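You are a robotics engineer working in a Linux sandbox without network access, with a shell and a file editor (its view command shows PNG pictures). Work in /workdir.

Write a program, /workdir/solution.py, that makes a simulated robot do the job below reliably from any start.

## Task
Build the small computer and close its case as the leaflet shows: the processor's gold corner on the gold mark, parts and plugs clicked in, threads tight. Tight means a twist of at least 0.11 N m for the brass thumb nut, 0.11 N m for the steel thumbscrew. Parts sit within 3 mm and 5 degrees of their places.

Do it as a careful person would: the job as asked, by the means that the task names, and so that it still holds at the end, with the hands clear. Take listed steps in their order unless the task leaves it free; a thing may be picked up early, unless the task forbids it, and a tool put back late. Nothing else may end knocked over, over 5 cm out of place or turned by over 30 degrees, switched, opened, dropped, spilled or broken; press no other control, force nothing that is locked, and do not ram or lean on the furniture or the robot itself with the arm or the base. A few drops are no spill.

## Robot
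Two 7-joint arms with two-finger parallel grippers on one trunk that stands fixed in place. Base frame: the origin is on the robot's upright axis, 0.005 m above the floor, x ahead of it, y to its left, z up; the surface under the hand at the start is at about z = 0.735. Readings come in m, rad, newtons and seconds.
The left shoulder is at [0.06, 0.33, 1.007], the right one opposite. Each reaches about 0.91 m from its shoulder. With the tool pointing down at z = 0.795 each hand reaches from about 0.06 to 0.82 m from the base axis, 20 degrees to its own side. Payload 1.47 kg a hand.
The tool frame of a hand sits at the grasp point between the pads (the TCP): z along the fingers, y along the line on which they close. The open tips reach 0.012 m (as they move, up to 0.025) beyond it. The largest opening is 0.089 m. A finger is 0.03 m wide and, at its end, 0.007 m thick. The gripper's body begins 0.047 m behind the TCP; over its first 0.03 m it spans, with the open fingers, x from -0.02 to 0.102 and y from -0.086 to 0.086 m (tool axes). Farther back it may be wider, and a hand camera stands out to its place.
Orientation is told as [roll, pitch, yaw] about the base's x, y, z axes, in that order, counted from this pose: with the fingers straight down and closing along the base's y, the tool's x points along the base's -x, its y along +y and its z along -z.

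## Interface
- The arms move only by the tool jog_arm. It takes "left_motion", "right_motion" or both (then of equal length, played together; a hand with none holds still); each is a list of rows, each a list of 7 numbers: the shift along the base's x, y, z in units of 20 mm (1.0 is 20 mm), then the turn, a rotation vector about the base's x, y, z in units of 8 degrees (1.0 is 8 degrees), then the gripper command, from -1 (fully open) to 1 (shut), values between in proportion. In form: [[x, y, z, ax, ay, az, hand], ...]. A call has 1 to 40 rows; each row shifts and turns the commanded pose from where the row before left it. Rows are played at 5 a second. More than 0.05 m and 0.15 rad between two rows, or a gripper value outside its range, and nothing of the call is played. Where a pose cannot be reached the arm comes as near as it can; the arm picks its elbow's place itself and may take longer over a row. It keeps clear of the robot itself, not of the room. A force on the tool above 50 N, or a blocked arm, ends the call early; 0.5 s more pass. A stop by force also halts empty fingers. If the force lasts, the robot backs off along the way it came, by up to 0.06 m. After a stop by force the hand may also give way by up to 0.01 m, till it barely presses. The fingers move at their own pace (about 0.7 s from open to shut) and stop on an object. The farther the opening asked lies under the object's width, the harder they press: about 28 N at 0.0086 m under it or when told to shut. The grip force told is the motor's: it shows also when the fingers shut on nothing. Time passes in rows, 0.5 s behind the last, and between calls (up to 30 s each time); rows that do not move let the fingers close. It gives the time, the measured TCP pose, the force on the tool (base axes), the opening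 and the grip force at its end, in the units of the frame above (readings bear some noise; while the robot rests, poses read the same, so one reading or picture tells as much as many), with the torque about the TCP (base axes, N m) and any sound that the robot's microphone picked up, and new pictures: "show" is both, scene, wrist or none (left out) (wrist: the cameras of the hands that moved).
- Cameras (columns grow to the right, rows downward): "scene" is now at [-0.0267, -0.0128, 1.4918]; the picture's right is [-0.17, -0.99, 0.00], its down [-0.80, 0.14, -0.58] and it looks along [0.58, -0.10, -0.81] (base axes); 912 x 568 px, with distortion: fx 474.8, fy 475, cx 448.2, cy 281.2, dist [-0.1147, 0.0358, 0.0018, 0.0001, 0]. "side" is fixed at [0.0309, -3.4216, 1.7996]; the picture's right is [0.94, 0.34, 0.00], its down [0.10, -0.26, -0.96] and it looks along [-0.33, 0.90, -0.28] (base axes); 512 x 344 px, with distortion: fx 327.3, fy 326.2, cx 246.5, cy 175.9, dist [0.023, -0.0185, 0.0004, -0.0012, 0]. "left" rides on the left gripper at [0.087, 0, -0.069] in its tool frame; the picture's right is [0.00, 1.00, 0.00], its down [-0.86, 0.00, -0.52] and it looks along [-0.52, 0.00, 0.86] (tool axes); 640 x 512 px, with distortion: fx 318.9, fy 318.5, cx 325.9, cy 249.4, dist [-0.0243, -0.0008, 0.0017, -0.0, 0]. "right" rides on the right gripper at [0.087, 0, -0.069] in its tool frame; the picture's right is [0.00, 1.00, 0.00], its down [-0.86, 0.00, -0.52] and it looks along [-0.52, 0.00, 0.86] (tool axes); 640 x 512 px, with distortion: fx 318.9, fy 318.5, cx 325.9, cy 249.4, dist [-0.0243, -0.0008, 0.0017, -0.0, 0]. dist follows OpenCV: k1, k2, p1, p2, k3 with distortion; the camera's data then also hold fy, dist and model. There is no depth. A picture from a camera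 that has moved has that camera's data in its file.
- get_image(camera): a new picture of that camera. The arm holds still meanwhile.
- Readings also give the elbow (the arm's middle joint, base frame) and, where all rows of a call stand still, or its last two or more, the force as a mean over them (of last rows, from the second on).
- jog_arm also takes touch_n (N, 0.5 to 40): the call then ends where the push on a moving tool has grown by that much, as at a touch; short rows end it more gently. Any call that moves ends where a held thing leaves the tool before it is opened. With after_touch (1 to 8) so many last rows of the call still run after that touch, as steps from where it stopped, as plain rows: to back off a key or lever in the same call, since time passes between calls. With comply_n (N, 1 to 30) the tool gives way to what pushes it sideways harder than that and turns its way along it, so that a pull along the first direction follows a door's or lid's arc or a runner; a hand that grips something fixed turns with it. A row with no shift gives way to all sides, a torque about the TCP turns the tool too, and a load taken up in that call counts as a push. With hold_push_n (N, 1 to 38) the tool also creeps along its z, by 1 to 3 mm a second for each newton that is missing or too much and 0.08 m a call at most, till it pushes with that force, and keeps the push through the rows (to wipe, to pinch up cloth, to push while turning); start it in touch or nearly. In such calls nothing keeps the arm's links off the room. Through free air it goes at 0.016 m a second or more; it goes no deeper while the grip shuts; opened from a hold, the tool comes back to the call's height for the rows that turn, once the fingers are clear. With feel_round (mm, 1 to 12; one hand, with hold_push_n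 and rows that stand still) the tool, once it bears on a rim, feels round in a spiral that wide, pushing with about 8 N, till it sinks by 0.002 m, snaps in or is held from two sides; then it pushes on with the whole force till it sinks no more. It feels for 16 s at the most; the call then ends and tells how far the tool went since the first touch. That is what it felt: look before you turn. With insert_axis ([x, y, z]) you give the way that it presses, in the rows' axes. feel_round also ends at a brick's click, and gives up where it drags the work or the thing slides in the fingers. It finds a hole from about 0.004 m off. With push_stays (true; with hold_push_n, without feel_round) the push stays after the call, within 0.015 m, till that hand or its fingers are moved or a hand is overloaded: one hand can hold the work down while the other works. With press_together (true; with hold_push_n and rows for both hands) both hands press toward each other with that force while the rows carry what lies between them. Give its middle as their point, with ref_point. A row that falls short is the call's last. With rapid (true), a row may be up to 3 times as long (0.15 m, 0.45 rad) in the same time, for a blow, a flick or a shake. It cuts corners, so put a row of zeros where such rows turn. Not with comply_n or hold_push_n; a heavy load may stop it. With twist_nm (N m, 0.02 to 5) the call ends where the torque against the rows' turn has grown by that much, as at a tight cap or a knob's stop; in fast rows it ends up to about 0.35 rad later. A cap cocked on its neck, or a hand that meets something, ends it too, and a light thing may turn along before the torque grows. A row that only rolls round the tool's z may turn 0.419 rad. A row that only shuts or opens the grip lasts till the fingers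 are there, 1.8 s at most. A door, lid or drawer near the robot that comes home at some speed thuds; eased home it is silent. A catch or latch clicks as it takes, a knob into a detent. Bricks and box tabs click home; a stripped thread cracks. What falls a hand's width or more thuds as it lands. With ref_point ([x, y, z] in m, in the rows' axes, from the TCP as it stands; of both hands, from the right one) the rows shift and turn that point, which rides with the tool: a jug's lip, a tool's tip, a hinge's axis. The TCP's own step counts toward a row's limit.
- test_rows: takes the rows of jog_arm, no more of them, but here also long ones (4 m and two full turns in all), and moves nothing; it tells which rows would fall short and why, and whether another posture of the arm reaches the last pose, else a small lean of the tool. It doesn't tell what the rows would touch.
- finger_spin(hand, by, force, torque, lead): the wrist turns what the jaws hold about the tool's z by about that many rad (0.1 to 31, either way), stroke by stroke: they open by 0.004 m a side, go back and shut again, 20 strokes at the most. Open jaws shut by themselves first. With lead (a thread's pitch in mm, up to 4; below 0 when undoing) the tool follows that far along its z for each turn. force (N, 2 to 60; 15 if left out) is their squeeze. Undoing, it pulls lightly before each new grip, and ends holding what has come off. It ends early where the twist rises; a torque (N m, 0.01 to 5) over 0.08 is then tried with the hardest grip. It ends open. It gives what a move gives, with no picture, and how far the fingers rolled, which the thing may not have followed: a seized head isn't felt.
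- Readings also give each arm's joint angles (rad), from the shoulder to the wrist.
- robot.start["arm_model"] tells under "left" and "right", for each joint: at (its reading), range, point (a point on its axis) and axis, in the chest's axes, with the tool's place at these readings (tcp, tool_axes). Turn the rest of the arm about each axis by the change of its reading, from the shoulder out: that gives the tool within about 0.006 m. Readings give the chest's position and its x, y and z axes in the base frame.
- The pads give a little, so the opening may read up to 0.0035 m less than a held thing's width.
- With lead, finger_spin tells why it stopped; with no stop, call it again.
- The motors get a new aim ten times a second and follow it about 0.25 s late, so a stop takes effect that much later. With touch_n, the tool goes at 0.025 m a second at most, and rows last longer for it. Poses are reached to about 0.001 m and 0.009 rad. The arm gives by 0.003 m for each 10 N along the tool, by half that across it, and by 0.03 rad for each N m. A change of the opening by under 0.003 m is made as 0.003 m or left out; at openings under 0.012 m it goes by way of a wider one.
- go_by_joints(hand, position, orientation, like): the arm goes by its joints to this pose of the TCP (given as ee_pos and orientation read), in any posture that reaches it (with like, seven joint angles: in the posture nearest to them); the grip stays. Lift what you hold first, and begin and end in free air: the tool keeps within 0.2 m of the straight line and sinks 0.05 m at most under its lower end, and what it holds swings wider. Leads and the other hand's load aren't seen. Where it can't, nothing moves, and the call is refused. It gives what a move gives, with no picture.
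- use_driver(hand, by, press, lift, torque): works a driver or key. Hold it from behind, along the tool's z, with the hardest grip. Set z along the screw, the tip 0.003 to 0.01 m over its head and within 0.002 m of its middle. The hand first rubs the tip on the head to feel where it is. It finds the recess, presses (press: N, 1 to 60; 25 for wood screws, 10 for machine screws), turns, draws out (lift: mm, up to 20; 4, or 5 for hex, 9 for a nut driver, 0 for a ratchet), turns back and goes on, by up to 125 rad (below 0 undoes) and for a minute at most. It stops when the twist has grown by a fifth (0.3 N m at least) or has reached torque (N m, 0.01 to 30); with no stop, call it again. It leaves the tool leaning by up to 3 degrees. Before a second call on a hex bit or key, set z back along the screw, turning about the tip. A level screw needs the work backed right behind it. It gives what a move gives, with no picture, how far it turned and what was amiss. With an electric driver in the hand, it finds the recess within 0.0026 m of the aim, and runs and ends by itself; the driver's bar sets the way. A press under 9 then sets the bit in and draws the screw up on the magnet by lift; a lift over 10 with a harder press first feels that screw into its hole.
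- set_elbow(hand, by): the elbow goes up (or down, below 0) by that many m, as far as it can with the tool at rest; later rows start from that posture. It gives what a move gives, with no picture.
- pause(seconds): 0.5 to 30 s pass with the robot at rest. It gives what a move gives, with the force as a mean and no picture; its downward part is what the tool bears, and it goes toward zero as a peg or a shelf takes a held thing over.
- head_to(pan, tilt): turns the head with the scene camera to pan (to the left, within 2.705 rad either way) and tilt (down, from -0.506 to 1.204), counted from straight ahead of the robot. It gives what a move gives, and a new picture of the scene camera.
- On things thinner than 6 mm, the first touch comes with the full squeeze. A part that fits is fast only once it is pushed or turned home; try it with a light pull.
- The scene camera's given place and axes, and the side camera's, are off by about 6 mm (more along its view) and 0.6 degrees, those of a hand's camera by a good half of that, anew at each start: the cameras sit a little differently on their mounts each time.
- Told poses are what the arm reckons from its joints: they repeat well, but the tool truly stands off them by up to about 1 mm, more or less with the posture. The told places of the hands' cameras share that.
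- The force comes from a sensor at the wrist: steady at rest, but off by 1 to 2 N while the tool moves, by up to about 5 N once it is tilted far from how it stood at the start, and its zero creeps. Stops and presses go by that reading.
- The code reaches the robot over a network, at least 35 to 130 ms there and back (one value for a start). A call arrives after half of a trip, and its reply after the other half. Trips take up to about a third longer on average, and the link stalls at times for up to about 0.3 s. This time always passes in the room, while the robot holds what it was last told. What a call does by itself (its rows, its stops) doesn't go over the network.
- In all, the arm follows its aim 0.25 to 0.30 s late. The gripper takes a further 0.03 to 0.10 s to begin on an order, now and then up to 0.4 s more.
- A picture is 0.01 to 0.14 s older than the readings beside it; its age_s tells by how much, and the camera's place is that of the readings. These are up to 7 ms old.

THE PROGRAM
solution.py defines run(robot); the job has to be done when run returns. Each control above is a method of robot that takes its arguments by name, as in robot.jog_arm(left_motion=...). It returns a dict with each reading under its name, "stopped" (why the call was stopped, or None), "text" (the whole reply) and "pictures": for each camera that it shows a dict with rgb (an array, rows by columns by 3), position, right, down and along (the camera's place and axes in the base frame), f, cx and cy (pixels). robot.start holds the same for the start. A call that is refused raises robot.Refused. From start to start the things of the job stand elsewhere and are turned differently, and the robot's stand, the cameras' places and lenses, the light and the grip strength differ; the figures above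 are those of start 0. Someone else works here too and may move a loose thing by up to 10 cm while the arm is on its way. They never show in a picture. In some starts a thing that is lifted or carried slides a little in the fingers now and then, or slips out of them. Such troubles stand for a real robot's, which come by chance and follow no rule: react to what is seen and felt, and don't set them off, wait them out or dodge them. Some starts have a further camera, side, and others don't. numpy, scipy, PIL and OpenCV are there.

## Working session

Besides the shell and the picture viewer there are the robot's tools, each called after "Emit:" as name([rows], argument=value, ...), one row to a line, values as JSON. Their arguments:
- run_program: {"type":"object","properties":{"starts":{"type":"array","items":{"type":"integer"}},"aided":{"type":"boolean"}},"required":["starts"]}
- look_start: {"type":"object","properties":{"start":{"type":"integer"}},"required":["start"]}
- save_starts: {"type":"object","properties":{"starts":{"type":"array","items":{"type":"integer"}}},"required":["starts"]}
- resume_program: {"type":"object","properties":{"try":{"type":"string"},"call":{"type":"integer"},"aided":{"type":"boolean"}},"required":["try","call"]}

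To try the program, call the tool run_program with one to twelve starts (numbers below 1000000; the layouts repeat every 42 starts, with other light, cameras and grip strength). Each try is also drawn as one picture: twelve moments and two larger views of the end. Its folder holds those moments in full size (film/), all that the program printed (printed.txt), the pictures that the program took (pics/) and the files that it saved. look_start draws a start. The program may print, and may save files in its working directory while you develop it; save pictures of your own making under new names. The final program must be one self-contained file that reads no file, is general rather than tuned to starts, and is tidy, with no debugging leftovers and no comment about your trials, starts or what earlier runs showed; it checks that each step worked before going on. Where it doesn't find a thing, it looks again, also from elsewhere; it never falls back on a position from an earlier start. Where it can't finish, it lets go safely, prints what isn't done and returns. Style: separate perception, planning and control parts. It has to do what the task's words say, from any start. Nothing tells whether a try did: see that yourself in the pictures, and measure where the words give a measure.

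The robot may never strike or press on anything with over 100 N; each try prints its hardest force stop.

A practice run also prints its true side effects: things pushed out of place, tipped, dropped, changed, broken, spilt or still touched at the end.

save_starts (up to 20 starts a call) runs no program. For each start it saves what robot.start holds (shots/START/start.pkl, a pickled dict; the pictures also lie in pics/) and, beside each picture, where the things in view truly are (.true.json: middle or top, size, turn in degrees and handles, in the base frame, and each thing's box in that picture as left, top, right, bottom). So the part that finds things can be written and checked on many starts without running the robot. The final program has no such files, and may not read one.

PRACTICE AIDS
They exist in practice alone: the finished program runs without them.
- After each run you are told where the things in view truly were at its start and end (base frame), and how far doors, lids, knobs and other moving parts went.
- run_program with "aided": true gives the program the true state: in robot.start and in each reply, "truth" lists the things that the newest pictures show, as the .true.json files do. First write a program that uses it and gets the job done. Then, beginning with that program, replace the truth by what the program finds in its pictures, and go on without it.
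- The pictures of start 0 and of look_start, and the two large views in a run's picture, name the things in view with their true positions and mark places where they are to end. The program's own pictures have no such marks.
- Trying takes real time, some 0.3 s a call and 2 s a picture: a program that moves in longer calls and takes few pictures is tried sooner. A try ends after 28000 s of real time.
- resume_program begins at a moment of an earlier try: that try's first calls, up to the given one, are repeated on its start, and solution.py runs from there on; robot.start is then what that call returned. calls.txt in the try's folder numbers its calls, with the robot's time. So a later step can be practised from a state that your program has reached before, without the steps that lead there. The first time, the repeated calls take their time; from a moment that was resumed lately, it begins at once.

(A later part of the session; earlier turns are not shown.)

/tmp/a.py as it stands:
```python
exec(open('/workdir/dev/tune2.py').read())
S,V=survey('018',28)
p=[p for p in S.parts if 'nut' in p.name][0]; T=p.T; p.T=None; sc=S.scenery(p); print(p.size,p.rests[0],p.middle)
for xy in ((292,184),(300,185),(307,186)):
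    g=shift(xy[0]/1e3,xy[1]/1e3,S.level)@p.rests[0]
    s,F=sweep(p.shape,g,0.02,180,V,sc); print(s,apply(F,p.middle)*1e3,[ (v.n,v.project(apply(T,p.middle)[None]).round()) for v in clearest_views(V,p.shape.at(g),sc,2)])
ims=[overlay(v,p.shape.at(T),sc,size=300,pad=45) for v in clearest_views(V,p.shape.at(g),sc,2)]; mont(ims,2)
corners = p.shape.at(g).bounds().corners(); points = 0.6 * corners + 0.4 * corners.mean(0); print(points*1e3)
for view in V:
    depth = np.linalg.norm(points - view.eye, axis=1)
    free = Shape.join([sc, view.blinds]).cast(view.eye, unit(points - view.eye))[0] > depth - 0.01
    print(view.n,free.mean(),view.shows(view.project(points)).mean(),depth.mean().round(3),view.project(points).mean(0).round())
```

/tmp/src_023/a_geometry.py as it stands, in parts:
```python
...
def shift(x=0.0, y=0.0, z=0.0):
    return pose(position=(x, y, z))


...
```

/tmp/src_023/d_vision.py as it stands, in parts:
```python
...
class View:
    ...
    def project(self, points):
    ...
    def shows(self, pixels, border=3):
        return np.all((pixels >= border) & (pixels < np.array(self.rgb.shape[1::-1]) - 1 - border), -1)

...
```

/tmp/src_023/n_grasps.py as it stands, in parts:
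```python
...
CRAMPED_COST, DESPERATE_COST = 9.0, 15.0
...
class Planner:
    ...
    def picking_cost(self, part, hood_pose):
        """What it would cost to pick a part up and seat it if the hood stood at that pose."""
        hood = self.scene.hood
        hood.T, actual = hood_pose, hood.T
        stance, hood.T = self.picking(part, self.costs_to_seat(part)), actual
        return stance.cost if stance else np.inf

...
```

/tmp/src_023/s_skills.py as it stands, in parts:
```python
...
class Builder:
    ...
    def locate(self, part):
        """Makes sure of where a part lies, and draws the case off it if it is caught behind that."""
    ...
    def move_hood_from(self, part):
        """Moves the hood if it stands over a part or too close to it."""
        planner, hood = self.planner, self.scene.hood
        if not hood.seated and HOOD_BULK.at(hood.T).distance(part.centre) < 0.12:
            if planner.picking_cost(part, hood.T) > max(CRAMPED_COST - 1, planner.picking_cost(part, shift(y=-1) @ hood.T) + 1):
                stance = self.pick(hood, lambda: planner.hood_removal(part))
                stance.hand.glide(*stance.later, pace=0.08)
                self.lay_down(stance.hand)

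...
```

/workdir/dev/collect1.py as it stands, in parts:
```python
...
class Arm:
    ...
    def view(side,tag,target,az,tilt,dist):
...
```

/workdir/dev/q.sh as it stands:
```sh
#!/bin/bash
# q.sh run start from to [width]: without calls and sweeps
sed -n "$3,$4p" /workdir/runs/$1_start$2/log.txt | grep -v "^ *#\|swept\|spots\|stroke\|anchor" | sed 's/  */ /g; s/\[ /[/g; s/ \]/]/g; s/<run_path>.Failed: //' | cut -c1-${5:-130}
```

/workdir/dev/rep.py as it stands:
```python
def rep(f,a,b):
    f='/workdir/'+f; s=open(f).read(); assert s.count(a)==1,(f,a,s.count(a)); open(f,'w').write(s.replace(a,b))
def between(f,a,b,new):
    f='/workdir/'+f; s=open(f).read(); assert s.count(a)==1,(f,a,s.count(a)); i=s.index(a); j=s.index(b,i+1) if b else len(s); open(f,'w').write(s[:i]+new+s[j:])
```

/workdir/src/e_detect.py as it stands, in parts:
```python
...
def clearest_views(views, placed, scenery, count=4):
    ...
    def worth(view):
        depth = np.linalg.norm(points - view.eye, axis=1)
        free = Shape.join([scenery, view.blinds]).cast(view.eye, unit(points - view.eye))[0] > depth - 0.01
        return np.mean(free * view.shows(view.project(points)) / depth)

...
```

```bash
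cd /workdir; cat > /tmp/e.py <<'E'
exec(open('/workdir/dev/rep.py').read())
rep('src/e_detect.py','return np.mean(free * view.shows(view.project(points)) / depth)','return np.mean(free * view.shows(view.project(points))) ** 2 / (depth.mean() + 0.1)')
E
python /tmp/e.py; OMP_NUM_THREADS=1 python /tmp/a.py | sed -n 5,7p; bash dev/q.sh 023 59 1270 1312 | cut -c1-200
```

```text
0.7244291954065968 [292.   183.96 755.91] [(24, array([[550., 111.]])), (14, array([[ 93., 223.]]))]
0.645932473804172 [291.67 184.94 755.91] [(24, array([[550., 111.]])), (14, array([[ 93., 223.]]))]
0.7551045626079749 [292.   184.3  755.91] [(24, array([[550., 111.]])), (14, array([[ 93., 223.]]))]
 RESULT data plug [0.1 0.44 0.53 0.12 -0.1 -0.03]
PART power plug cpu 137
 pick right 3 cost 0.70 width 17.4 open 35.3 [420.7 -412.1 888. 180. 21.8 -76.9]
 follow hood near 0.79 far 0.79 c 0.67 n 1057 moved [1.36 0.13 0.87 0.24 0. 0.33]
FAILED it slipped out of the fingers
FAILED the fingers have no room to take the power plug
 at home power plug s0.66 c0.77 p0.00 n329 [-0.86 -1.64 -0.6 -0.09 -0.05 0.18]
search power plug (0.30 s0.31 c0.78 p0.00 n70 [584. -158. 740.]) (0.21 s0.21 c0.67 p0.00 n335 [369. -322. 740.]) (0.13 s0.19 c0.70
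search power plug (0.30 s0.31 c0.78 p0.00 n70 [584. -158. 740.]) (0.21 s0.21 c0.66 p0.00 n335 [369. -322. 740.]) (0.12 s0.19 c0.69
FAILED the fingers have no room to take the power plug
 at home power plug s0.67 c0.76 p0.00 n330 [-1.26 -1.62 -0.77 -0.41 0.11 0.21]
search power plug (0.25 s0.22 c0.83 p0.00 n144 [710. -317. 740.]) (0.22 s0.22 c0.69 p0.00 n335 [369. -323. 740.]) (0.10 s0.16 c0.6
search power plug (0.25 s0.22 c0.83 p0.00 n144 [710. -317. 740.]) (0.21 s0.22 c0.68 p0.00 n335 [369. -323. 740.]) (0.10 s0.16 c0.6
FAILED the fingers have no room to take the power plug
```

```bash
cd /workdir; cat src/c2_parts.py
```

```text
@dataclass(eq=False)
class Grip:
    """A pose of the tool in a part's frame, the part's width between the pads, and the side that the tool slants in from."""
    T: np.ndarray
    width: float
    cost: float = 0.0
    slant: tuple = (0, 0, 0)

    def backed(self, distance):
        return shift(*distance * unit(self.slant - self.T[:3, 2])) @ self.T


@dataclass(eq=False)
class Thing:
    name: str
    shape: Shape
    tilts: tuple = ((0, 0),)     # for each face that it can lie on: the degrees by which it is tipped about x, then y
    twins: tuple = (np.eye(4),)  # the turns that leave it looking the same
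    T: np.ndarray = None

    def __post_init__(self):
        self.bounds = self.shape.bounds()
        hard = HOOD_BULK if self.shape is HOOD else self.shape[self.shape.hard]
        self.bulk = hard if len(hard) < 5 else self.bounds
        self.middle, self.size = self.bounds.centre[0], self.bounds.radius[0]
        self.rests = [self.tipped(*tilt) for tilt in self.tilts]
        self.misses = []  # the poses at which the fingers did not get hold of it

    @property
    def placed(self):
        return self.shape.at(self.T)

    @property
    def centre(self):
        return apply(self.T, self.middle)

    def tipped(self, about_x, about_y):
        """The pose in which it touches a level, with its middle over the origin."""
        T = turn(Y * about_y * DEG) @ turn(X * about_x * DEG) @ shift(*-self.middle)
        return shift(z=-self.shape.at(T).corners()[:, 2].min()) @ T

    def slant(self, T, poses):
        """By how much a pose is tipped against the nearest of some others."""
        return np.arccos(min(1, np.max(np.array(poses)[:, 2, :3] @ np.array(self.twins)[:, :3, :3] @ T[2, :3])))

    def leanings(self):
        """A spread of the poses that it can take only by leaning on something."""
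        poses = list(self.rests)
        for T in itertools.starmap(self.tipped, itertools.product(range(0, 180, 10), range(0, 360, 10))):
            if self.slant(T, poses) > 26 * DEG:
                poses.append(T)
        return poses[len(self.rests):]


@dataclass(eq=False)
class Part(Thing):
    seat: np.ndarray = None      # where it belongs, in the case's frame
    depth: float = 0.0           # how far above its seat it meets the rim
    drop: float = 0.0            # how far above its seat the fingers may have to let it go
    rest: float = 0.0            # how far above its seat it rests until it is clicked in or screwed down
    most: float = 42             # the hardest push that is tried for its click, in newtons
    pitch: float = 0.0           # of its thread, in mm
    grips: tuple = ()            # grips that can seat it
    spare_grips: tuple = ()      # grips that can only lift it
    presses: tuple = ()          # ways of setting the finger tips on its top
    home: tuple = None           # the name of the thing that holds it, and its pose there
    origin: tuple = None         # the home that it was taken from, and may have slipped back into
    berth: np.ndarray = None     # for a plug on its lead: where it can lie, in the case's frame
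    meeting: np.ndarray = None   # for a plug: where it changes hands, in the case's frame
    detour: tuple = None         # for a plug: by how many mm its way bends, to clear the case and keep the lead slack
    astray: bool = False         # whether it has left the place where it was last seen
    strayed: bool = False        # whether it has lain loose, so that only its markings tell its way round
    engaged: bool = False        # whether it was found to be on its thread already
    attempts: int = 0
    seated: bool = False

    @property
    def clicks(self):
        return self.rest > 0 and not self.pitch


def pinch(tips, along, closing, width, cost=0.0, slant=(0, 0, 0)):
    """The two grips, one for each side of the camera, that put the finger tips at a point (mm)."""
    tcp = np.array(tips) * MM - along * tip_reach(width * MM)
    return [Grip(facing(along, side * np.cross(closing, along), tcp), width * MM, cost, slant) for side in (1, -1)]


def top_pinch(tips, closing, width, slant=(0, 0, 0)):
    """Grips from straight above, and leaning ones that let the arm reach further."""
    ways = [(-Z, 0)] + [(unit(side * np.cross(closing, Z) - Z), 0.4) for side in (-0.4, 0.4)]
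    return [grip for along, cost in ways for grip in pinch(tips + (8 + 3 * cost) * Z + 8 * along, along, closing, width, cost, slant)]


def turns(count, axis=Z, height=0):
    return [shift_mm(z=height) @ turn(axis * 2 * np.pi * k / count) @ shift_mm(z=-height) for k in range(count)]


def plug(name, shape, socket, berth, meeting, detour, grips, spare_grips):
    """A plug that lies on the power supply; the places are in mm."""
    berth = shift_mm(*berth) @ turn(X * -90 * DEG)
    return Part(name, shape, ((90, 0), (-90, 0)), seat=shift_mm(*socket, 17.3), depth=9.4 * MM, rest=3.7 * MM,
                grips=grips, spare_grips=spare_grips, home=("case", berth), berth=berth,
                meeting=shift_mm(*meeting) @ turn(X * -55 * DEG), detour=detour)


FAN_TURNS = [face @ side for face in turns(2) for side in turns(4, X, 30)]
CELL_TURNS = [face @ side for face in turns(2) for side in turns(12, X, 10)]


def parts_in_order():
    """The parts in the order of the leaflet."""
    upright, overturned, on_sides = (0, 0), (180, 0), ((90, 0), (-90, 0))
    processor = Part("processor", PROCESSOR, (upright, overturned), seat=shift_mm(-2.8, 54, 21.7), depth=3.2 * MM, drop=2.4 * MM,
                     grips=pinch((0, 0, 2), -Z, Y, 38) + pinch((0, 0, 2), -Z, X, 38) + pinch((11, 0, 6.2), -bearing(180, 20), Y, 38, 3)
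                     + [grip for z in (2, 3.5) for azimuth in (45, 135) for grip in pinch((0, 0, z), -Z, bearing(azimuth), 55.5, z)],
                     home=("tray", shift_mm(z=16)))
    cooler = Part("cooler", COOLER, (upright, overturned, (90, 0)), seat=shift_mm(-3, 53.8, 27), depth=12.2 * MM, twins=turns(2),
                  grips=top_pinch(24 * Z, Y, 58) + pinch((0, 0, 24), -Z, X, 58, 0.3))
    nuts = [Part(f"{name} thumb nut", NUT, ((0, 82.7), overturned), seat=shift_mm(x, y, 29.7), depth=10.9 * MM, rest=5 * MM, pitch=0.7,
                 twins=turns(12), grips=pinch((0, 0, 39.5), -Z, Y, 18) + pinch((6.5, 0, 43), -bearing(180, 15), Y, 18, 1),
                 spare_grips=pinch((3, 0, 18), X, Y, 8) + pinch((2.5, 0, 2), bearing(0, 97.3), Y, 8, 0.3) + pinch((5, 0, 52), X, Y, 18, 0.3))
            for name, (x, y) in zip(("rear", "front"), STUD_PLACES)]
    cell = Part("clock cell", CELL, ((0, 90),), seat=shift_mm(-86, 77, 15.5), depth=8.2 * MM, rest=3.5 * MM, most=27, twins=turns(2),
                grips=pinch((0, 0, 11.5), -Z, X, 3.2) + pinch((0, 0, 15), -Z, X, 3.2, 1),
                spare_grips=pinch((1.6, 0, -2), X, Y, 20, 1), home=("tray", shift_mm(0, -57, 4)))
    sink = Part("heat sink", HEAT_SINK, (upright, overturned, (90, 0), (0, 90)), seat=shift_mm(-60, 130, 17), depth=3.3 * MM, rest=1.5 * MM,
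                twins=turns(2), presses=pinch((0, 0, 19.7), -Z, X, 0),
                grips=[grip for aside in (0, 12) for way in (Y, X) for grip in pinch(8 * Z + aside * np.cross(way, Z), -Z, way, 32, aside / 6)])
    memory = [Part(f"{name} memory module", MEMORY, (*on_sides, overturned), seat=shift_mm(-2.9, y + 0.25, 15.3), depth=18.2 * MM, rest=3.7 * MM,
                   grips=top_pinch(19 * Z, Y, 6.8), presses=pinch((0, 0, 34), -Z, X, 0) + pinch((0, 0, 34), -Z, Y, 0),
                   home=("card holder", shift_mm(0, place, 4.5)))
              for name, y, place in (("left", 2, 25), ("right", -22, 63))]
    cards = [Part(name, shape, ((90, -8.7), (-90, -0.7), (0, 90)), seat=shift_mm(62, y, 16), depth=8.3 * MM, rest=1.5 * MM,
                  grips=[grip for x, z, lean in ((-2, 48, 0), (0, 49, 14), (2, 50, 25))
                         for grip in pinch((x, 0, z), -bearing(180, lean), Y, 1.6, lean / 10)],
                  spare_grips=pinch((-30, 0, 30), X, Y, 1.6, 0.5),
                  presses=pinch((-2, 0, 64.3), -Z, X, 0), home=("card holder", shift_mm(0, place, 4.5)))
             for name, shape, y, place in (("sound card", SOUND_CARD, 111, -60), ("network card", NETWORK_CARD, 151, -14))]
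    fan = Part("case fan", FAN, ((0, -90), upright), seat=shift_mm(99.7, 28, 50), depth=24 * MM, rest=1.5 * MM,
               grips=[grip for x, z, lean in ((-13, 45, 5), (-11, 43, 17), (-9, 42, 30))
                      for grip in pinch((x, 0, z), -bearing(180, lean), Y, 60, lean / 60)],
               spare_grips=[Grip(way @ grip.T, grip.width) for way in FAN_TURNS for grip in pinch((-2, 0, 24), -X, Y, 60)],
               presses=pinch((-4, 0, 60), -Z, Y, 0) + pinch((-3, 0, 61), -bearing(180, 10), X, 0))
    plugs = [plug("data plug", DATA_PLUG, (-60, -50), (6.5, -159, 49.3), (-54, -115, 67), (12, 0, 1),
                  top_pinch((-10, 0, 19), Y, 8.3, -0.7 * X), pinch((0, 2.2, 0), Y, X, 15.7) + pinch((0, -0.8, 2), Y, X, 15.7, 4)),
             plug("power plug", POWER_PLUG, (22.2, -48.6), (57, -159, 50.7), (20, -115, 62), (2, 0, 7),
                  top_pinch((-4, 0, 14), Y, 10.6, -0.7 * X),
                  pinch((31, 3.3, 14.6), Y, Z, 29.3) + pinch((33, 1.8, 14.6), unit(Y + 0.14 * X), Z, 29.3, 2.5))]
    disks = [Part(f"{name} disk", DISK, ((0, 90),), seat=shift_mm(x, y, 11.8), depth=36.2 * MM, rest=1.5 * MM, twins=turns(2),
                  grips=top_pinch(78 * Z, X, 7), presses=pinch((0, 0, 100), -Z, Y, 0), home=("disk holder", shift_mm(place, 0, 5)))
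             for name, (x, y), place in zip(("rear", "middle", "front"), BAY_PLACES, (-40, 0, 40))]
    hood = Part("hood", HOOD, seat=shift_mm(2, 2, 5), depth=118 * MM, grips=top_pinch((-10, 0, 128), X, 17.4))
    screws = [Part(f"{name} thumbscrew", SCREW, ((0, 90), (0, 59), overturned), seat=shift_mm(x, y, 115), depth=8.3 * MM, rest=3.9 * MM,
                   pitch=0.8, twins=turns(12),
                   grips=[grip for x, z, lean, cost in ((0, 13.5, 0, 0), (0, 17.3, 0, 0.2), (0, 18.5, 0, 0.8), (6.5, 18, 26, 1), (6.5, 20.5, 26, 1.5))
                          for grip in pinch((x, 0, z), -bearing(180, lean), Y, 18, cost)],
                   spare_grips=pinch((6, 0, 0.3), X, Y, 18) + pinch((4, 0, 26), X, Y, 18) + pinch((0, 0, 7), Z, Y, 3.5)
                   + pinch((4, 0, -8.7), X, Y, 3.5) + pinch((10, 0, 20), bearing(0, 121), Y, 18))
              for name, (x, y) in zip(("left", "right"), SCREW_PLACES)]
    return [processor, cooler, *nuts, cell, sink, *memory, *cards, fan, *plugs, *disks, hood, *screws]
```

```bash
cd /workdir; sed -n 1275,1290p runs/023_start59/log.txt | cut -c1-170; sed -n 1,215p src/n_grasps.py
```

```text
PART power plug cpu 137
  pick right 3 cost 0.70 width 17.4 open 35.3 [ 420.7 -412.1  888.   180.    21.8  -76.9]
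      #1020 t=1685.6 R jog  p [ 400.7 -429.5 1130.3] err [0.7 0.5 0.3] F [-0.7  0.9 -0.2] w 34.8  
      #1021 t=1688.2 L go_  p [ 400.6  339.2 1129.7] err [ 0.6 -0.8 -0.3] F [-0.6  0.8 -0.4] w 17.5   q [-0.   -0.44 -0.02  2.   -0.01  1.58 -0.02]
      #1022 t=1690.1 R go_  p [ 425.7 -431.9  938.9] err [ 0.5  0.1 -0.2] F [-0.3  0.8  0.1] w 34.8   q [-1.03 -0.1   0.57  2.21  0.36  1.29  0.72]
    follow hood near 0.79 far 0.79 c 0.67 n 1057 moved [1.36 0.13 0.87 0.24 0.   0.33]
      #1024 t=1691.3 R jog  p [ 425.6 -425.   921.8] err [0.5 0.2 0.5] F [-0.3  1.   0.4] w 34.8  
      #1025 t=1693.9 R jog {'touch_n': 6} p [ 423.1 -412.4  889.1] err [ 1.  -0.   0.2] F [-0.3  0.8  0.3] w 34.8  
      #1026 t=1694.9 R jog  p [ 423.  -412.5  889.1] err [ 0.9 -0.1  0.2] F [0.  0.4 0.5] w 18.1  
      #1027 t=1696.0 R jog {'touch_n': 14} p [ 422.6 -411.9  899.2] err [0.5 0.5 0.3] F [-0.4  0.7 -4.3] w 18.1  
      #1028 t=1704.7 R jog  p [ 533.  -422.5 1028.3] err [ 12.   28.9 128.3] F [-0.2  0.3  0. ] w 0.0 stopped in row 40 (right hand): the held thing left the tool {'heard
FAILED <run_path>.Failed: it slipped out of the fingers
FAILED <run_path>.Failed: the fingers have no room to take the power plug
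      #1029 t=1708.3 R jog  p [ 533.2 -422.4 1077.7] err [ 0.2  0.1 -0.6] F [-0.2 -0.1 -0.4] w 0.0  
      #1030 t=1710.0 R go_  p [ 517.4 -269.  1105.8] err [-0.3 -0.1 -0.2] F [-1.   0.3 -0.3] w 0.0   q [-0.    0.12  0.36  1.52 -0.39  1.74  0.76]
      #1031 t=1711.7 R go_  p [ 443.4 -182.9  999.9] err [0.3 1.1 0.2] F [-1.3  1.4  0.2] w 0.0   q [ 0.47 -0.28  0.09  2.29 -0.43  1.11  1.62]
APPROACH = 0.055
HOVER = 0.008
HAND_OVER_COST, SET_ASIDE_COST = 3.0, 11.0
CRAMPED_COST, DESPERATE_COST = 9.0, 15.0
STROKE = 1.6  # rad of one turning stroke on a thread
HOOD_LIFT, HOOD_TURNING_PLACE = 0.14, (0.56, -0.33)
GIVING_SLACK, TAKING_SLACK = 0.012, 0.018


@dataclass(eq=False)
class Stance:
    """How a hand stands to a part, and the opening that leaves its fingers room there."""
    hand: "Hand"
    grip: Grip
    twin: np.ndarray
    opening: float
    cost: float
    later: list = ()

    def tool(self, part_pose, back=0.0):
        return part_pose @ self.twin @ self.grip.backed(back)


def cheapest(stances):
    return min((stance for stance in stances if np.isfinite(stance.cost)), key=lambda stance: stance.cost, default=None)


def backward(T, distance):
    return T @ shift(z=-distance)


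def upward(T, distance):
    return shift(z=1.3 * distance) @ T


def finger_room(poses, width, scenery):
    """The opening for a grip that passes through some tool poses, and a cost that grows as the room shrinks."""
    scenery = scenery[np.linalg.norm(scenery.centre - poses[0][:3, 3], axis=1) < scenery.radius + 0.3]

    def free(opening, nudge=np.eye(4)):
        return all(gripper_shape(min(opening, WIDEST)).at(nudge @ T).clearance(scenery, 0.002) > 0.2 * MM for T in poses)

    slacks = list(itertools.takewhile(lambda slack: free(width + slack), np.array((0, 3, 5, 8, 12, 18, 26)) * MM))
    if len(slacks) < 2:
        return WIDEST, np.inf
    sideways = unit(np.cross(poses[0][:3, 1], Z))
    blocked = sum(not free(width + slacks[-1] / 2, shift(*sideways * step * MM)) for step in (-4, -1.5, 1.5, 4))
    return min(width + min(slacks[-1], MM + 0.65 * slacks[-1]), WIDEST), 0.15 * (7 - len(slacks)) ** 2 + 0.5 * blocked ** 2


def waists(part):
    """Places where a part as it lies has two opposite faces side by side: the middle, the way across and the width."""
    shape, up, found = part.shape[part.shape.hard], part.T[2, :3], {}
    for i in np.argsort(-np.prod(shape.half, 1))[:3]:
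        R, half, centre = shape.R[i], shape.half[i], shape.centre[i]
        closings = list(R.T)
        if shape.round[i]:
            level = unit(np.cross(R[:, 2], up + 0.01 * R[:, 0]))
            closings[:2] = axis_rotations(R[:, 2], np.array((0, -12, 12, -24, 24, -60, 60, 90)) * DEG) @ level
        top, along = centre + up * (0.999 - shape[[i]].cast(centre + up, -up[None])[0]), R[:, half.argmax()] * half.max()
        places = [centre, top] + [centre + share * along for share in (-0.7, 0.7) if half.max() > 0.012]
        for closing, place in itertools.product((way for way in closings if abs(way @ up) < 0.55), places):
            (near, _, facing_near), (far, _, facing_far) = (shape.cast(place + side * closing, -side * closing[None]) for side in (1, -1))
            if min(facing_near[0] @ closing, -facing_far[0] @ closing) > 0.98 and 2 - near[0] - far[0] < WIDEST - 0.01:
                middle = place + closing * (far - near) / 2
                found[tuple(np.r_[middle * 400, np.abs(closing) * 20, closing @ up * 20].round())] = middle, closing, 2 - near[0] - far[0]
    return found.values()


def loose_grips(part, scenery):
    """Grips from above that have room on a part as it lies, with the deepest bite for each way of standing to it."""
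    up = part.T[2, :3]
    scenery = scenery[np.linalg.norm(scenery.centre - part.T[:3, 3], axis=1) < scenery.radius + 0.25].at(inverse(part.T))
    for (middle, closing, width), lean, aside in itertools.product(waists(part), (0, -0.25, 0.25, -0.45, 0.45, -0.65, 0.65), (0, -12, 12)):
        along = unit(closing * (closing @ up) - up + lean * np.cross(closing, up))
        lever = np.linalg.norm(np.cross(middle - part.middle, up))
        for bite in (14, 8, 4, 2.5, 1.5):
            tips = middle / MM + bite * along + aside * np.cross(closing, along)
            grips = [grip for grip in pinch(tips, along, closing, round(width / MM, 1), 3 / min(bite, 15 - abs(aside)) + 30 * lever + abs(lean))
                     if all(gripper_shape(grip.width + slack).at(grip.T).clearance(scenery, 0.002) > 0.2 * MM for slack in (3 * MM, 0))]
            if grips and gripper_shape(grips[0].width + 1.5 * MM).at(grips[0].T).clearance(part.shape, 0.002) > 0.5 * MM:
                yield from grips
                break


@functools.lru_cache(200)
def second_grips(part, grip):
    """The grips that have room on a part beside a first one: each with its twin, its opening and a cost for little room."""
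    def swept(width, slack):
        opened = gripper_shape(min(width + slack, WIDEST))
        return Shape.join([gripper_shape(width), opened, opened.at(shift(z=-0.025))])

    holding, found = swept(grip.width, GIVING_SLACK).at(grip.T), []
    for new in (*part.grips, *part.spare_grips):
        taking = swept(new.width, TAKING_SLACK).at(new.T)
        for twin in (twin for twin in part.twins if (twin @ new.T)[:3, 2] @ grip.T[:3, 2] < 0.3):
            room = taking.at(twin).clearance(holding, 0.005)
            if room > -0.5 * MM:
                found.append((new, twin, min(new.width + TAKING_SLACK, WIDEST), 4 * max(0, 1.5 - room / MM) - 50 * room))
    return found


class Planner:
    """Chooses grips, viewpoints and routes for the hands as they stand in the scene."""

    def __init__(self, scene, hands):
        self.scene, self.hands = scene, hands
        self.failures = []  # the hands and tool poses at which a step went wrong
        self.graze = 0.0    # by how much the fingers may overlap the scenery, once they have found no room
        self.parked = {hand: Reach(hand.kinematics, scene.obstacles()).posture([self.parking(hand)])[0] for hand in hands}

    @staticmethod
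    def parking(hand):
        return facing(-Z, X, (0.4, 0.34 if hand.side == "left" else -0.43, 1.13))

    def partner(self, hand):
        return self.hands[hand is self.hands[0]]

    def blame(self, hand, T):
        """A cost that makes a hand stand otherwise where a step has gone wrong before."""
        return sum(1 + (gap(T, tool)[1] < 0.1) for other, tool in self.failures if other is hand and gap(T, tool)[0] < 0.12)

    def reach(self, hand, partner_joints=None, without=None, hands_meet=False, load=None):
        partner = self.partner(hand)
        places, radii = Reach(partner.kinematics, None, load=partner.load).balls(partner.joints if partner_joints is None else partner_joints)
        count = len(partner.kinematics.ball_radii if hands_meet else radii)
        return Reach(hand.kinematics, self.scene.obstacles(hand.part, without), (places[:, :count], radii[:count]), load or hand.load)

    def route(self, hand, poses):
        """Postures that lead to above the first pose, in a posture that suits them all; None if there are none."""
        reach = self.reach(hand, hands_meet=bool(self.partner(hand).part))
        joints, cost = reach.posture([reach.above(poses[0]), *poses], hand.joints)
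        return self.reach(hand).route(hand.joints, joints, hand.trail) if np.isfinite(cost) else None

    def is_free(self, part):
        """Whether a part can be swung about with the arm."""
        return part.meeting is None and part is not self.scene.hood and not part.engaged

    def carrying(self, part, start, end):
        """The poses through which a plug or the hood is carried straight; none for parts that swing with the arm."""
        if part.meeting is not None:
            return [shift(*self.scene.case.T[:3, :3] @ part.detour * MM) @ halfway(start, end), end]
        if part is not self.scene.hood:
            return []
        height, yaw = self.scene.level + HOOD_LIFT, wrap(yaw_of(end) - yaw_of(start))
        turning = [flat_pose(*HOOD_TURNING_PLACE, height, yaw_of(start) + angle) for angle in np.linspace(0, yaw, 6)]
        nearer = shift(*self.scene.case.T[:3, 0] * min(0, 0.62 - start[0, 3])) @ start
        return [shift(z=0.04) @ start] + [shift(z=height - T[2, 3]) @ T for T in (nearer, *turning, end)] + [end]

    def stances(self, part, part_pose, hand, grip, way_out, carried=(), twins=None):
        """A stance for each twin of a part at a pose; `way_out` gives the tool's pose before or after."""
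        scenery = self.scene.finger_obstacles(part, self.graze)
        load = None if grip in part.presses else part.bounds.at(inverse(grip.T))
        reach = self.reach(hand, self.parked[self.partner(hand)], part, load=load)
        for twin in twins or part.twins:
            T, *later = (pose @ twin @ grip.T for pose in (part_pose, *carried))
            if T[2, 2] < -0.3:
                opening, cost = finger_room([T, way_out(T, 0.02), way_out(T, APPROACH), *later], grip.width, scenery)
                if np.isfinite(cost):
                    cost += reach.posture([reach.above(way_out(T, APPROACH)), T, *later])[1]
                    yield Stance(hand, grip, twin, opening, cost + self.blame(hand, T) + 0.1 * grip.cost, later)

    def seating(self, part, hand, grip):
        """The best stance for setting a part into its seat with a grip."""
        if part.pitch and (grip.T[2, 2] > -0.87 or abs(grip.T[2, 1]) > 0.1):
            return None
        seat = self.scene.case.T @ shift(z=part.drop) @ part.seat
        further = [seat @ turn(-Z * STROKE * share) for share in (0.5, 1) if part.pitch]
        if part.meeting is not None and not hand.part:
            further = self.carrying(part, seat, self.scene.case.T @ part.meeting)
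        return cheapest(self.stances(part, seat, hand, grip, upward, further))

    def pressing(self, part):
        """The best stance for pressing on the top of a part that rests in its seat."""
        return cheapest(stance for hand, grip in itertools.product(self.hands, part.presses)
                        for stance in self.stances(part, self.scene.case.T @ part.seat, hand, grip, upward))

    def can_lay(self, hand, T):
        """Whether the hand can bring its part to a pose from above."""
        return bool(cheapest(self.stances(hand.part, shift(z=0.002) @ T, hand, hand.grip, upward, twins=hand.part.twins[:1])))

    def free_place(self, hand):
        """A pose at which the held part touches the bench in a free place, or None. It is turned otherwise after each failure."""
        part, scene = hand.part, self.scene
        spots = apply(scene.case.T, [(x, y, 0.02) for x in np.arange(-0.17, 0.16, 0.03) for y in np.arange(-0.5, 0.52, 0.03)])
        room = scene.obstacles(part, scene.bench).distance(spots) - part.size
        attitude = hand.aim if hand.aim[2, 2] < -0.7 else facing(-Z, X)
        for spot in spots[np.argsort(0.05 * np.linalg.norm(spots - hand.aim[:3, 3], axis=1) - np.minimum(room, 0.06))[:40]]:
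            for way in turns(4):
                lying = pose((turn(Z * len(self.failures)) @ way @ attitude)[:3, :3], spot) @ inverse(hand.grip.T)
                lowest = Shape.join([part.shape, gripper_shape(hand.grip.width).at(hand.grip.T)]).at(lying).corners()[:, 2].min()
                lying = shift(z=scene.level - lowest) @ lying
                if self.can_lay(hand, lying):
                    return lying
        return None

    def takings(self, part, giver, grip, costs):
        """The stances in which the other hand can take a part from a grip, with the costs from there on."""
        taker = self.partner(giver)
        if part.meeting is not None and giver.side == "left":
            return []
        return [Stance(taker, new, twin, opening, HAND_OVER_COST + new.cost + costs[taker, new] + cost)
                for new, twin, opening, cost in second_grips(part, grip) if np.isfinite(costs[taker, new])]

    def costs_to_seat(self, part):
        """For each hand and grip, the cost of getting the part seated from there, by hand-overs if need be."""
        costs = {}
        for hand, grip in itertools.product(self.hands, (*part.grips, *part.spare_grips)):
            seating = self.seating(part, hand, grip) if grip in part.grips else None
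            costs[hand, grip] = seating.cost if seating else np.inf
        for _ in range(2 if part.spare_grips else 0):
            costs = {key: min([cost, *(stance.cost for stance in self.takings(part, *key, costs))]) for key, cost in costs.items()}
        return costs

    def picking(self, part, costs):
```

```bash
cd /workdir; sed -n 215,350p src/n_grasps.py; cat src/r_hand.py
```

```text
    def picking(self, part, costs):
        """The stance in which to pick a part up: with its own grips if they have room, else with any that has."""
        def rated(hand, grip, onward, twins):
            for stance in self.stances(part, part.T, hand, grip, backward, carried, twins):
                stance.cost += grip.cost + onward + 3 * abs(stance.tool(part.T)[2, 1])
                yield stance

        carried = self.carrying(part, part.T, self.scene.case.T @ (part.seat if part.meeting is None else part.meeting))
        twins = CELL_TURNS if part.shape is CELL and not part.home else part.twins
        best = cheapest(stance for key, cost in costs.items() if np.isfinite(cost) for stance in rated(*key, cost, twins))
        if part is self.scene.hood or best and best.cost < (SET_ASIDE_COST + 2 if carried else CRAMPED_COST - 1):
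            return best
        scenery = self.scene.finger_obstacles(part, self.graze)
        grips = sorted(loose_grips(part, scenery), key=lambda grip: grip.cost + finger_room([part.T @ grip.T], grip.width, scenery)[1])
        loose = (stance for grip in grips for hand in self.hands for stance in rated(hand, grip, 1, part.twins[:1]) if np.isfinite(stance.cost))
        for count, stance in enumerate(itertools.islice(loose, 720 // len(part.twins))):
            if not best or stance.cost < best.cost:
                ways = [self.seating(part, stance.hand, stance.grip), *self.takings(part, stance.hand, stance.grip, costs)]
                stance.cost += min([SET_ASIDE_COST - 1, *(way.cost for way in ways if way)])
                best = cheapest([stance, best or stance])
            if count > 60 and best.cost < CRAMPED_COST:
                break
        return best

    def dragging(self, part):
        """The stance for dragging a part by its top, a little way to where it has more room."""
        scene, placed = self.scene, part.placed
        scenery, points = scene.scenery(part, scene.bench), placed.inner_points(100)[0]
        length = max(part.T[:3, :3].T * part.bounds.half.T * (1, 1, 0), key=np.linalg.norm)
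        overlap = min(0, placed.clearance(scenery)) - 2.5 * MM

        def is_open(step):
            return (scene.bench.placed.distance(np.r_[(part.centre + 2 * step)[:2], scene.level]) < MM
                    and all(placed.at(shift(*share * step)).clearance(scenery) > overlap for share in (0.25, 0.5, 0.75, 1)))

        steps = [distance * way[:3, :3] @ unit(length) for distance in (0.045, 0.02) for way in turns(16)]
        steps.sort(key=lambda step: -np.minimum(scenery.distance(points + step + 0.012 * Z), 0.04).mean())
        places = [part.centre + share * length for share in (0, -0.5, 0.5)]
        tops = [place + Z * (1 - min(2, *placed.cast(place + Z, -Z[None])[0])) for place in places]
        for step, top in itertools.product(filter(is_open, steps), (top for top in tops if top[2] > scene.level)):
            frame = inverse(part.T) @ facing(Z, step, top)
            grips = [Grip(frame @ grip.T, 0, 10 * grip.cost) for closing in (X, Y) for grip in top_pinch(0 * Z, closing, 0)]
            stance = cheapest(stance for hand, grip in itertools.product(self.hands, grips)
                              for stance in self.stances(part, part.T, hand, grip, backward, [shift(*step) @ part.T], part.twins[:1]))
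            if stance:
                return stance
        return None

    def picking_cost(self, part, hood_pose):
        """What it would cost to pick a part up and seat it if the hood stood at that pose."""
        hood = self.scene.hood
        hood.T, actual = hood_pose, hood.T
        stance, hood.T = self.picking(part, self.costs_to_seat(part)), actual
        return stance.cost if stance else np.inf

    def hood_removal(self, part):
        """The stance for taking the hood to a free place right of the case, away from a part."""
        hood, scenery = self.scene.hood, self.scene.scenery(self.scene.hood, self.scene.bench)
        places = [self.scene.case.T @ flat_pose(x, y, 0, yaw * DEG)
                  for x, y, yaw in itertools.product((0, 0.05, -0.05, 0.1, 0.16), (-0.43, -0.47, -0.39, -0.32), (-90, 90))]
        free = [shift(z=0.012) @ T for T in places if HOOD_BULK.at(T).clearance(scenery) > 0.015]
        free.sort(key=lambda T: -min(HOOD_BULK.at(T).distance(part.centre), 0.1))
        return cheapest(stance for T in free[:8] for grip in hood.grips
                        for stance in self.stances(hood, hood.T, self.hands[1], grip, backward, self.carrying(hood, hood.T, T)))

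    def way_up(self, hand):
        """The pose above a hand at which it is clear of everything: drawn toward the shoulder if it is out of reach."""
        reach, inward = self.reach(hand), unit((hand.kinematics.shoulder - hand.aim[:3, 3]) * (1, 1, 0))
        poses = (reach.above(shift(*inward * distance) @ hand.aim) for distance in (0, 0.015, 0.03, 0.06))
        return next((T for T in poses if len(hand.kinematics.postures(T))), hand.aim)

    def meeting_poses(self, giver, taken, reach):
        """Poses in free air at which the held part could pass to a second tool pose in its frame, each with a cost."""
        given = giver.grip.T
        spread = facing(unit(given[:3, 2] - taken[:3, 2]), given[:3, 2] + taken[:3, 2] + 0.01 * given[:3, 0], giver.part.middle)
        toward_taker = facing(-Y if giver.side == "left" else Y, -Z) @ inverse(spread)
        rolls = (0, -35, 35) if given[:3, 2] @ taken[:3, 2] > -0.9 else (0, -90, 90, 180)
        for (y, cost), yaw, roll in itertools.product(((0.2, 0), (0.08, 0.3)), (0, -35, 35), rolls):
            T = shift(*apply(self.scene.case.T, (-0.05, y, 0.06))) @ turn(Z * yaw * DEG) @ turn(Y * roll * DEG) @ toward_taker
            T = max((reach.above(T @ tool) @ inverse(tool) for tool in (given, taken)), key=lambda raised: raised[2, 3])
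            yield T, cost + 4 * (T[2, 3] - self.scene.level)

    def meeting(self, giver, taking):
        """The pose at which a part is best handed over, and its cost."""
        part, taken, case = giver.part, taking.tool(np.eye(4)), self.scene.case.T
        alone, best = Reach(giver.kinematics, self.scene.obstacles(part), load=giver.load), (None, np.inf)
        for T, surcharge in self.meeting_poses(giver, taken, alone) if part.meeting is None else [(case @ part.meeting, 0)]:
            joints, cost = alone.posture([T @ giver.grip.T, backward(T @ giver.grip.T, APPROACH)], giver.joints)
            cost += surcharge + self.blame(giver, T @ giver.grip.T) + self.blame(taking.hand, T @ taken)
            if cost < best[1]:
                beside, before = self.reach(taking.hand, joints, part, hands_meet=True), backward(T @ taken, 2 * APPROACH)
                way = [beside.above(before), before, *(later @ taken for later in (T, *self.carrying(part, T, case @ part.seat)))]
                best = min(best, (T, cost + beside.posture(way)[1]), key=lambda option: option[1])
        return best

    def route_to_see(self, hand, target, sights):
        """A route to the first of some sights of a target (direction, distance, camera sides) that the hand can get to."""
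        partner = self.partner(hand)
        raised = Reach(partner.kinematics, self.scene.obstacles()).posture([shift(z=0.04) @ partner.aim], partner.joints, 20)[0]
        reach = self.reach(hand, None if raised is None else np.array([partner.joints, raised]))
        for direction, distance, sides in sights:
            poses = [T for T in (tool_to_see(target, direction, distance, side) for side in sides) if reach.hand_room(T) > 0.022]
            joints, cost, T = min(((*reach.posture([T], hand.joints), T) for T in poses), key=lambda option: option[1], default=(0, np.inf, 0))
            if cost < 1.3 and reach.room(joints).min() > 0.018:
                route = reach.route(hand.joints, joints, hand.trail, roundabout=False)
                if route:
                    return route
        return []

    def route_to_watch(self, holder):
        """A route to where the other hand's camera best tells where a held part is."""
        part, hand = holder.part, self.partner(holder)
        foot = part.T @ shift(z=part.depth / 2)
        scenery = Shape.join([self.scene.scenery(part), gripper_shape(holder.width).at(holder.T)])
        target, nearest = apply(part.T, part.middle * (1, 1, 0.5)), 0.19 + part.size

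        def information(camera):
            edges = Edges(View.imagined(camera), part.placed, scenery, 3 + 30 * part.size)
            J = edges.jacobian(foot) * np.repeat((MM, DEG), 3) * edges.weight[:, None]
            return J.T @ J

        def doubt(direction):
            variances = np.diag(np.linalg.inv(known + information(facing(-direction, Z, target + direction * nearest))))
            crossing = max(0, (unit(holder.kinematics.shoulder - target) - unit(hand.kinematics.shoulder - target)) @ direction)
            return variances @ (1, 1, 0.3, 0.1, 0.1, 0) * (1 + 6 * crossing)

        known = information(holder.T @ CAMERA_ON_TOOL) + np.eye(6)
        directions = [bearing(azimuth, tilt) for azimuth in range(0, 360, 30) for tilt in (40, 58)]
        sights = [(value * (nearest + further) ** 2, direction, nearest + further)
                  for direction, value in zip(directions, map(doubt, directions)) for further in (0, 0.04, 0.09)]
        return self.route_to_see(hand, target, [(direction, distance, [side * unit(np.cross(Z, direction)) - Z for side in (0, -1, 1, -9, 9)])
                                                for _, direction, distance in sorted(sights, key=lambda sight: sight[0])])
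# ======================================================================================
# Control: the hands, and the skills built from their moves
# ======================================================================================

TOOL_DOWN = pose(np.diag([-1.0, 1.0, -1.0]))


class Failed(Exception):
    """A step did not work out."""


class Refusal(Failed):
    """The robot would not make a move."""


class Stuck(Exception):
    """A hand cannot get free, so the arms must not move any more."""


class Hand:
    """One arm with its gripper and camera. Both hands share the robot's latest readings."""

    def __init__(self, robot, side, readings):
        self.robot, self.side, self.readings = robot, side, readings
        chest = pose(Rotation.from_matrix(np.array(readings["chest axes"]).T).as_matrix(), readings["chest position"])
        self.kinematics = Kinematics(robot.start["arm_model"][side], chest)
        self.mount, self.error = np.eye(4), np.eye(4)
        self.aim, self.opening = self.T, self.width
        self.part, self.grip, self.fumbles = None, None, 0
        self.clicked, self.trail = False, collections.deque(maxlen=8)

    def _reading(self, name):
        return np.array(self.readings[f"{self.side}_{name}"], float)

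    @property
    def T(self):
        told = pose(Rotation.from_euler("xyz", self._reading("orientation")).as_matrix(), self._reading("ee_pos"))
        return self.error @ told @ TOOL_DOWN

    @property
    def joints(self):
        return self._reading("joint angles")

    @property
    def force(self):
        return self._reading("force")

    @property
    def width(self):
        return float(np.clip(self._reading("width"), 0, WIDEST))

    @property
    def load(self):
        """The box round the held part, in the tool's frame."""
        return self.part.bounds.at(inverse(self.grip.T)) if self.part else None

    @property
    def placed(self):
        return gripper_shape(self.width + bool(self.part) * MM).at(self.T)

    def correct(self, change):
        """Takes in by how much the tool truly stands off its reading; that holds until the arm swings elsewhere."""
        self.error, self.aim = rigid(change @ self.error), rigid(change @ self.aim)
        if self.part:
            self.part.T = self.T @ inverse(self.grip.T)

    def _call(self, control, aim=None, **arguments):
        """Runs a control. The robot goes on from `aim`, or from where the tool is if the call ended early."""
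        try:
            reply = getattr(self.robot, control)(**arguments)
        except self.robot.Refused as refusal:
            log("REFUSED", self.side, control, self.joints, {k: np.array(v) for k, v in arguments.items()}, self.readings["left_joint angles"], self.readings["right_joint angles"])  #DEV
            raise Refusal(f"the robot refused a move: {refusal}") from refusal
        self.readings.update(reply)
        reply["short"] = bool(reply["stopped"]) or any("out of reach" in name for name in reply)
        self.aim = self.T if aim is None or reply["short"] else aim
        if self.part:
            self.part.T = self.T @ inverse(self.grip.T)
        heard = str(reply.get("heard"))
        self.clicked = heard.rfind("snap") > heard.rfind("pop") or self.clicked and "pop" not in heard
        log_call(self, control, aim, arguments, reply)  #DEV
        if self.part and self.width < max(0.5 * MM, self.grip.width - 6 * MM):
            self.part.astray, self.part = True, None
            raise Failed("it slipped out of the fingers")
        return reply

    def jog(self, targets, pace=0.2, rest=1, **options):
        """Moves straight through the poses at a pace in m/s, then rests for some rows."""
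        grip, rows, before = float(np.clip(1 - self.opening / (WIDEST / 2), -1, 1)), [], self.aim
        for T in targets:
            step = step_between(before, T)
            count = int(np.ceil(max(np.linalg.norm(step[:3]) / (0.2 * pace), np.linalg.norm(step[3:]) / 0.12, 1e-6)))
            rows += [[*(step / count / np.repeat((0.02, 8 * DEG), 3)).tolist(), grip]] * count
            before = T
        rows += [[0.0] * 6 + [grip]] * rest
        for first in range(0, len(rows), 40):
            reply = self._call("jog_arm", before, **{f"{self.side}_motion": rows[first:first + 40]}, **options)
            if reply["short"]:
                break
        return reply

    def glide(self, *targets, **options):
        """Moves straight through free air."""
        if self.jog(targets, **options)["short"]:
            raise Failed(f"the {self.side} hand was stopped on its way")

    def swing(self, *route, halvings=4):
        """Goes through postures by the joints. With a load the robot refuses some wide swings; those are made in halves."""
        for joints in route:
            self.correct(inverse(self.error))
            start, T = self.joints, self.kinematics.forward(joints)[0][0]
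            orientation = Rotation.from_matrix((T @ TOOL_DOWN)[:3, :3]).as_euler("xyz")
            try:
                if self._call("go_by_joints", T, hand=self.side, position=T[:3, 3].tolist(),
                              orientation=orientation.tolist(), like=joints.tolist())["short"]:
                    raise Failed(f"the {self.side} arm was stopped on its way")
                self.trail.append(start)
            except Refusal:
                if not halvings:
                    raise
                self.swing((start + joints) / 2, joints, halvings=halvings - 1)

    def touch(self, step, force, pace):
        """Goes on by a step, up to a touch; tells whether there was one."""
        return self.jog([shift(*step) @ self.aim], pace, touch_n=force)["short"]

    def loaded(self, T, force):
        """The aim at which the springy arm stands at a pose with that much more force on the tool."""
        return stepped(T, -self.kinematics.give(self.joints) @ force)

    def wiggle(self, T, radius):
        """Circles round a pose, out to a radius and back, while pressing down lightly."""
        ways = [min(1, 3 * share, 3 - 3 * share) * bearing(1080 * share) for share in np.linspace(0, 1, 25)]
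        self.jog([self.loaded(shift(*radius * way) @ T, 3.5 * Z - 1.5 * way) for way in ways], rest=2)

    def bear_down(self, force, zero):
        """Presses straight down with about that force."""
        self.jog([self.loaded(self.aim, force * Z + zero - self.force)], pace=0.02, rest=2)

    def ease(self):
        """Takes all force off without moving."""
        self.jog([self.T], pace=0.04, rest=2)

    def set_opening(self, opening):
        if abs(opening - self.opening) > MM:
            self.opening = opening
            self.jog([])

    def let_go(self, opening):
        self.part = None
        self.set_opening(opening)

    def look(self, partner):
        picture = self.robot.get_image(camera=self.side)["pictures"][self.side]
        view = View(picture, self.mount, Shape.join([self.placed, partner.placed]), self.joints)
        view.told = self.error @ view.told
        save_view(view, self)  #DEV
        return view
```

```bash
cd /workdir; cat > /tmp/e.py <<'E'
exec(open('/workdir/dev/rep.py').read())
rep('src/s_skills.py','''            if planner.picking_cost(part, hood.T) > max(CRAMPED_COST - 1, planner.picking_cost(part, shift(y=-1) @ hood.T) + 1):
''','''            cost = planner.picking_cost(part, hood.T)
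            if cost > (DESPERATE_COST if part.home else CRAMPED_COST - 1) and cost > planner.picking_cost(part, shift(y=-1) @ hood.T) + 1:
''')
rep('src/s_skills.py','''        if part is not self.scene.hood:
            self.locate(part)
''','''        if part is not self.scene.hood:
            self.locate(self.scene.hood)
            self.locate(part)
''')
E
python /tmp/e.py; bash dev/q.sh 023 63 589 800 | cut -c1-170 | head -70
```

```text
PART clock cell cpu 93
 pick right 1 cost 0.05 width 3.2 open 21.1 [402.2 23.8 786. 180. 0.1 -77.6]
 follow tray near 0.75 far 0.75 c 0.81 n 179 moved [-0.07 0.47 0. 0. 0. 0.08]
 follow clock cell near 0.92 far 0.90 c 0.69 n 19 moved [-0.15 -0.11 0. -0. 0. 0.39]
 seat cost 0.03 open 21.1 [487.8 58.2 797.7 -180. -0. 102.4]
 watch 
 over seat [0.84 -0.51 16.24 -0.12 0.07 -0.17]
FAILED it slipped out of the fingers
 trace [([344, 387], 0.51), ([497, -62], 0.33)]
search tray (0.77 s0.70 c0.81 p0.00 n1039 [415. -39. 754.])
 at home clock cell s0.58 c0.17 p0.05 n78 [0.84 -0.85 -1.02 0.15 0.46 -0.04]
search clock cell (0.39 s0.62 c0.28 p0.14 n138 [492. -63. 764.])
search clock cell (0.10 s0.08 c0.55 p0.58 n158 [356. 394. 758.]) (0.08 s0.07 c0.54 p0.55 n158 [355. 393. 757.]) (0.08 s0.07 c0.54 
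 settle clock cell 0.61 0.63 [-0. -0. -0.1 0.03 -0. -0.] [0.14 0.01 -0.09 -0.01 -0.57 0.57]
search clock cell (0.35 s0.58 c0.23 p0.22 n160 [493. -63. 764.])
search clock cell (0.10 s0.08 c0.55 p0.58 n158 [356. 394. 758.]) (0.08 s0.07 c0.54 p0.55 n158 [355. 393. 757.]) (0.08 s0.07 c0.54 
 settle clock cell 0.54 0.56 [-0. -0.02 -0.18 -0.01 0. -0.] [-0.34 -0.07 -0.21 0. 1.03 0.55]
 trace [([341, 384], 0.41), ([497, -62], 0.33)]
REFUSED left go_by_joints [-0.6 -0.83 0.58 2.52 0.51 -0.75 -0.42] {'hand': array('left', dtype='<U4'), 'position': array([0.28, 0.
search clock cell (0.37 s0.56 c0.27 p0.20 n132 [492. -63. 764.])
search clock cell (0.12 s0.09 c0.56 p0.61 n174 [352. 391. 753.]) (0.10 s0.09 c0.54 p0.49 n168 [355. 391. 753.]) (0.05 s0.04 c0.60 
 settle clock cell 0.57 0.59 [-0. -0.03 -0. -0. -0. -0.] [-0.09 0.04 -0. -0.01 0.33 0.23]
search clock cell (0.21 s0.32 c0.26 p0.23 n170 [494. -63. 761.])
search clock cell (0.12 s0.09 c0.56 p0.61 n174 [352. 391. 753.]) (0.10 s0.09 c0.54 p0.49 n168 [355. 391. 753.]) (0.05 s0.04 c0.60 
search clock cell (0.27 s0.27 c0.90 p0.00 n66 [321. 47. 747.]) (0.24 s0.53 c0.31 p0.00 n60 [468. -334. 747.]) (0.19 s0.29 c0.37 p0
search clock cell (0.26 s0.37 c0.85 p0.00 n49 [332. 48. 755.]) (0.25 s0.36 c0.88 p0.00 n47 [332. 46. 756.]) (0.20 s0.30 c0.89 p0.0
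 settle clock cell 0.29 0.29 [0. -0.1 -0.27 -0. -0. 0.] [0.37 -0.21 -0.58 -0. 0.38 -0.4]
search clock cell (0.35 s0.55 c0.35 p0.00 n94 [468. -334. 747.]) (0.26 s0.34 c0.45 p0.00 n122 [406. 187. 748.])
search clock cell (0.18 s0.36 c0.81 p0.00 n89 [458. -331. 755.]) (0.14 s0.35 c0.62 p0.00 n77 [461. -331. 752.]) (0.13 s0.37 c0.78 
 settle clock cell 0.54 0.59 [-0. -0.04 0.02 -0. -0. 0.] [1.19 0.33 -0.09 -0. -0. -0.79]
search clock cell (0.26 s0.34 c0.45 p0.00 n122 [406. 187. 748.]) (0.21 s0.29 c0.49 p0.00 n73 [681. 370. 748.]) (0.20 s0.34 c0.30 p
search clock cell (0.29 s0.38 c0.45 p0.00 n113 [406. 185. 750.]) (0.27 s0.30 c0.60 p0.00 n122 [411. 178. 756.]) (0.26 s0.36 c0.43 
 settle clock cell 0.34 0.42 [0.01 -0.01 0.07 -0. 0. -0.] [2.26 -0.12 -0.1 -0. 1.07 -0.82]
 pick right 5 cost 7.11 width 20.0 open 37.9 [418.2 185.8 771.1 -180. 0. 176.3]
 follow clock cell near 0.34 far 0.76 c 0.00 n 16 moved [-6.72 -4.04 -0.01 -0. 0. -0.]
 pick right 5 cost 7.11 width 20.0 open 37.9 [411.5 181.7 771.1 -180. -0. 176.3]
 follow clock cell near 0.00 far 0.00 c 0.00 n 0 moved [0. 0. 0. 0. 0. 0.]
 trace [([344, 387], 0.5), ([497, -62], 0.35)]
search clock cell (0.40 s0.59 c0.31 p0.14 n130 [492. -63. 764.])
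search clock cell (0.10 s0.09 c0.53 p0.44 n164 [347. 394. 754.]) (0.10 s0.08 c0.57 p0.59 n168 [358. 392. 753.]) (0.09 s0.08 c0.53 
 settle clock cell 0.60 0.61 [-0. 0.03 0.02 0. 0. 0.] [-0.47 0.09 0.01 -0. 0.23 0.53]
search clock cell (0.35 s0.55 c0.28 p0.14 n162 [493. -63. 765.])
search clock cell (0.10 s0.09 c0.53 p0.44 n164 [347. 394. 754.]) (0.10 s0.08 c0.57 p0.59 n168 [358. 392. 753.]) (0.09 s0.08 c0.53 
 settle clock cell 0.57 0.57 [0. -0.03 0.04 -0.02 0. -0.] [0.67 0.02 -0.03 -0.01 -0.32 0.04]
 pick left 4 cost 7.36 width 20.0 open 37.9 [494.3 -76.5 787.4 -175.2 3.4 -74.9]
 follow clock cell near 0.37 far 0.40 c 0.22 n 73 moved [-0.62 -1.67 0.09 0.17 -0.02 2.86]
FAILED the fingers missed it
 trace [([344, 387], 0.53), ([704, 360], 0.29), ([713, 378], 0.29)]
```

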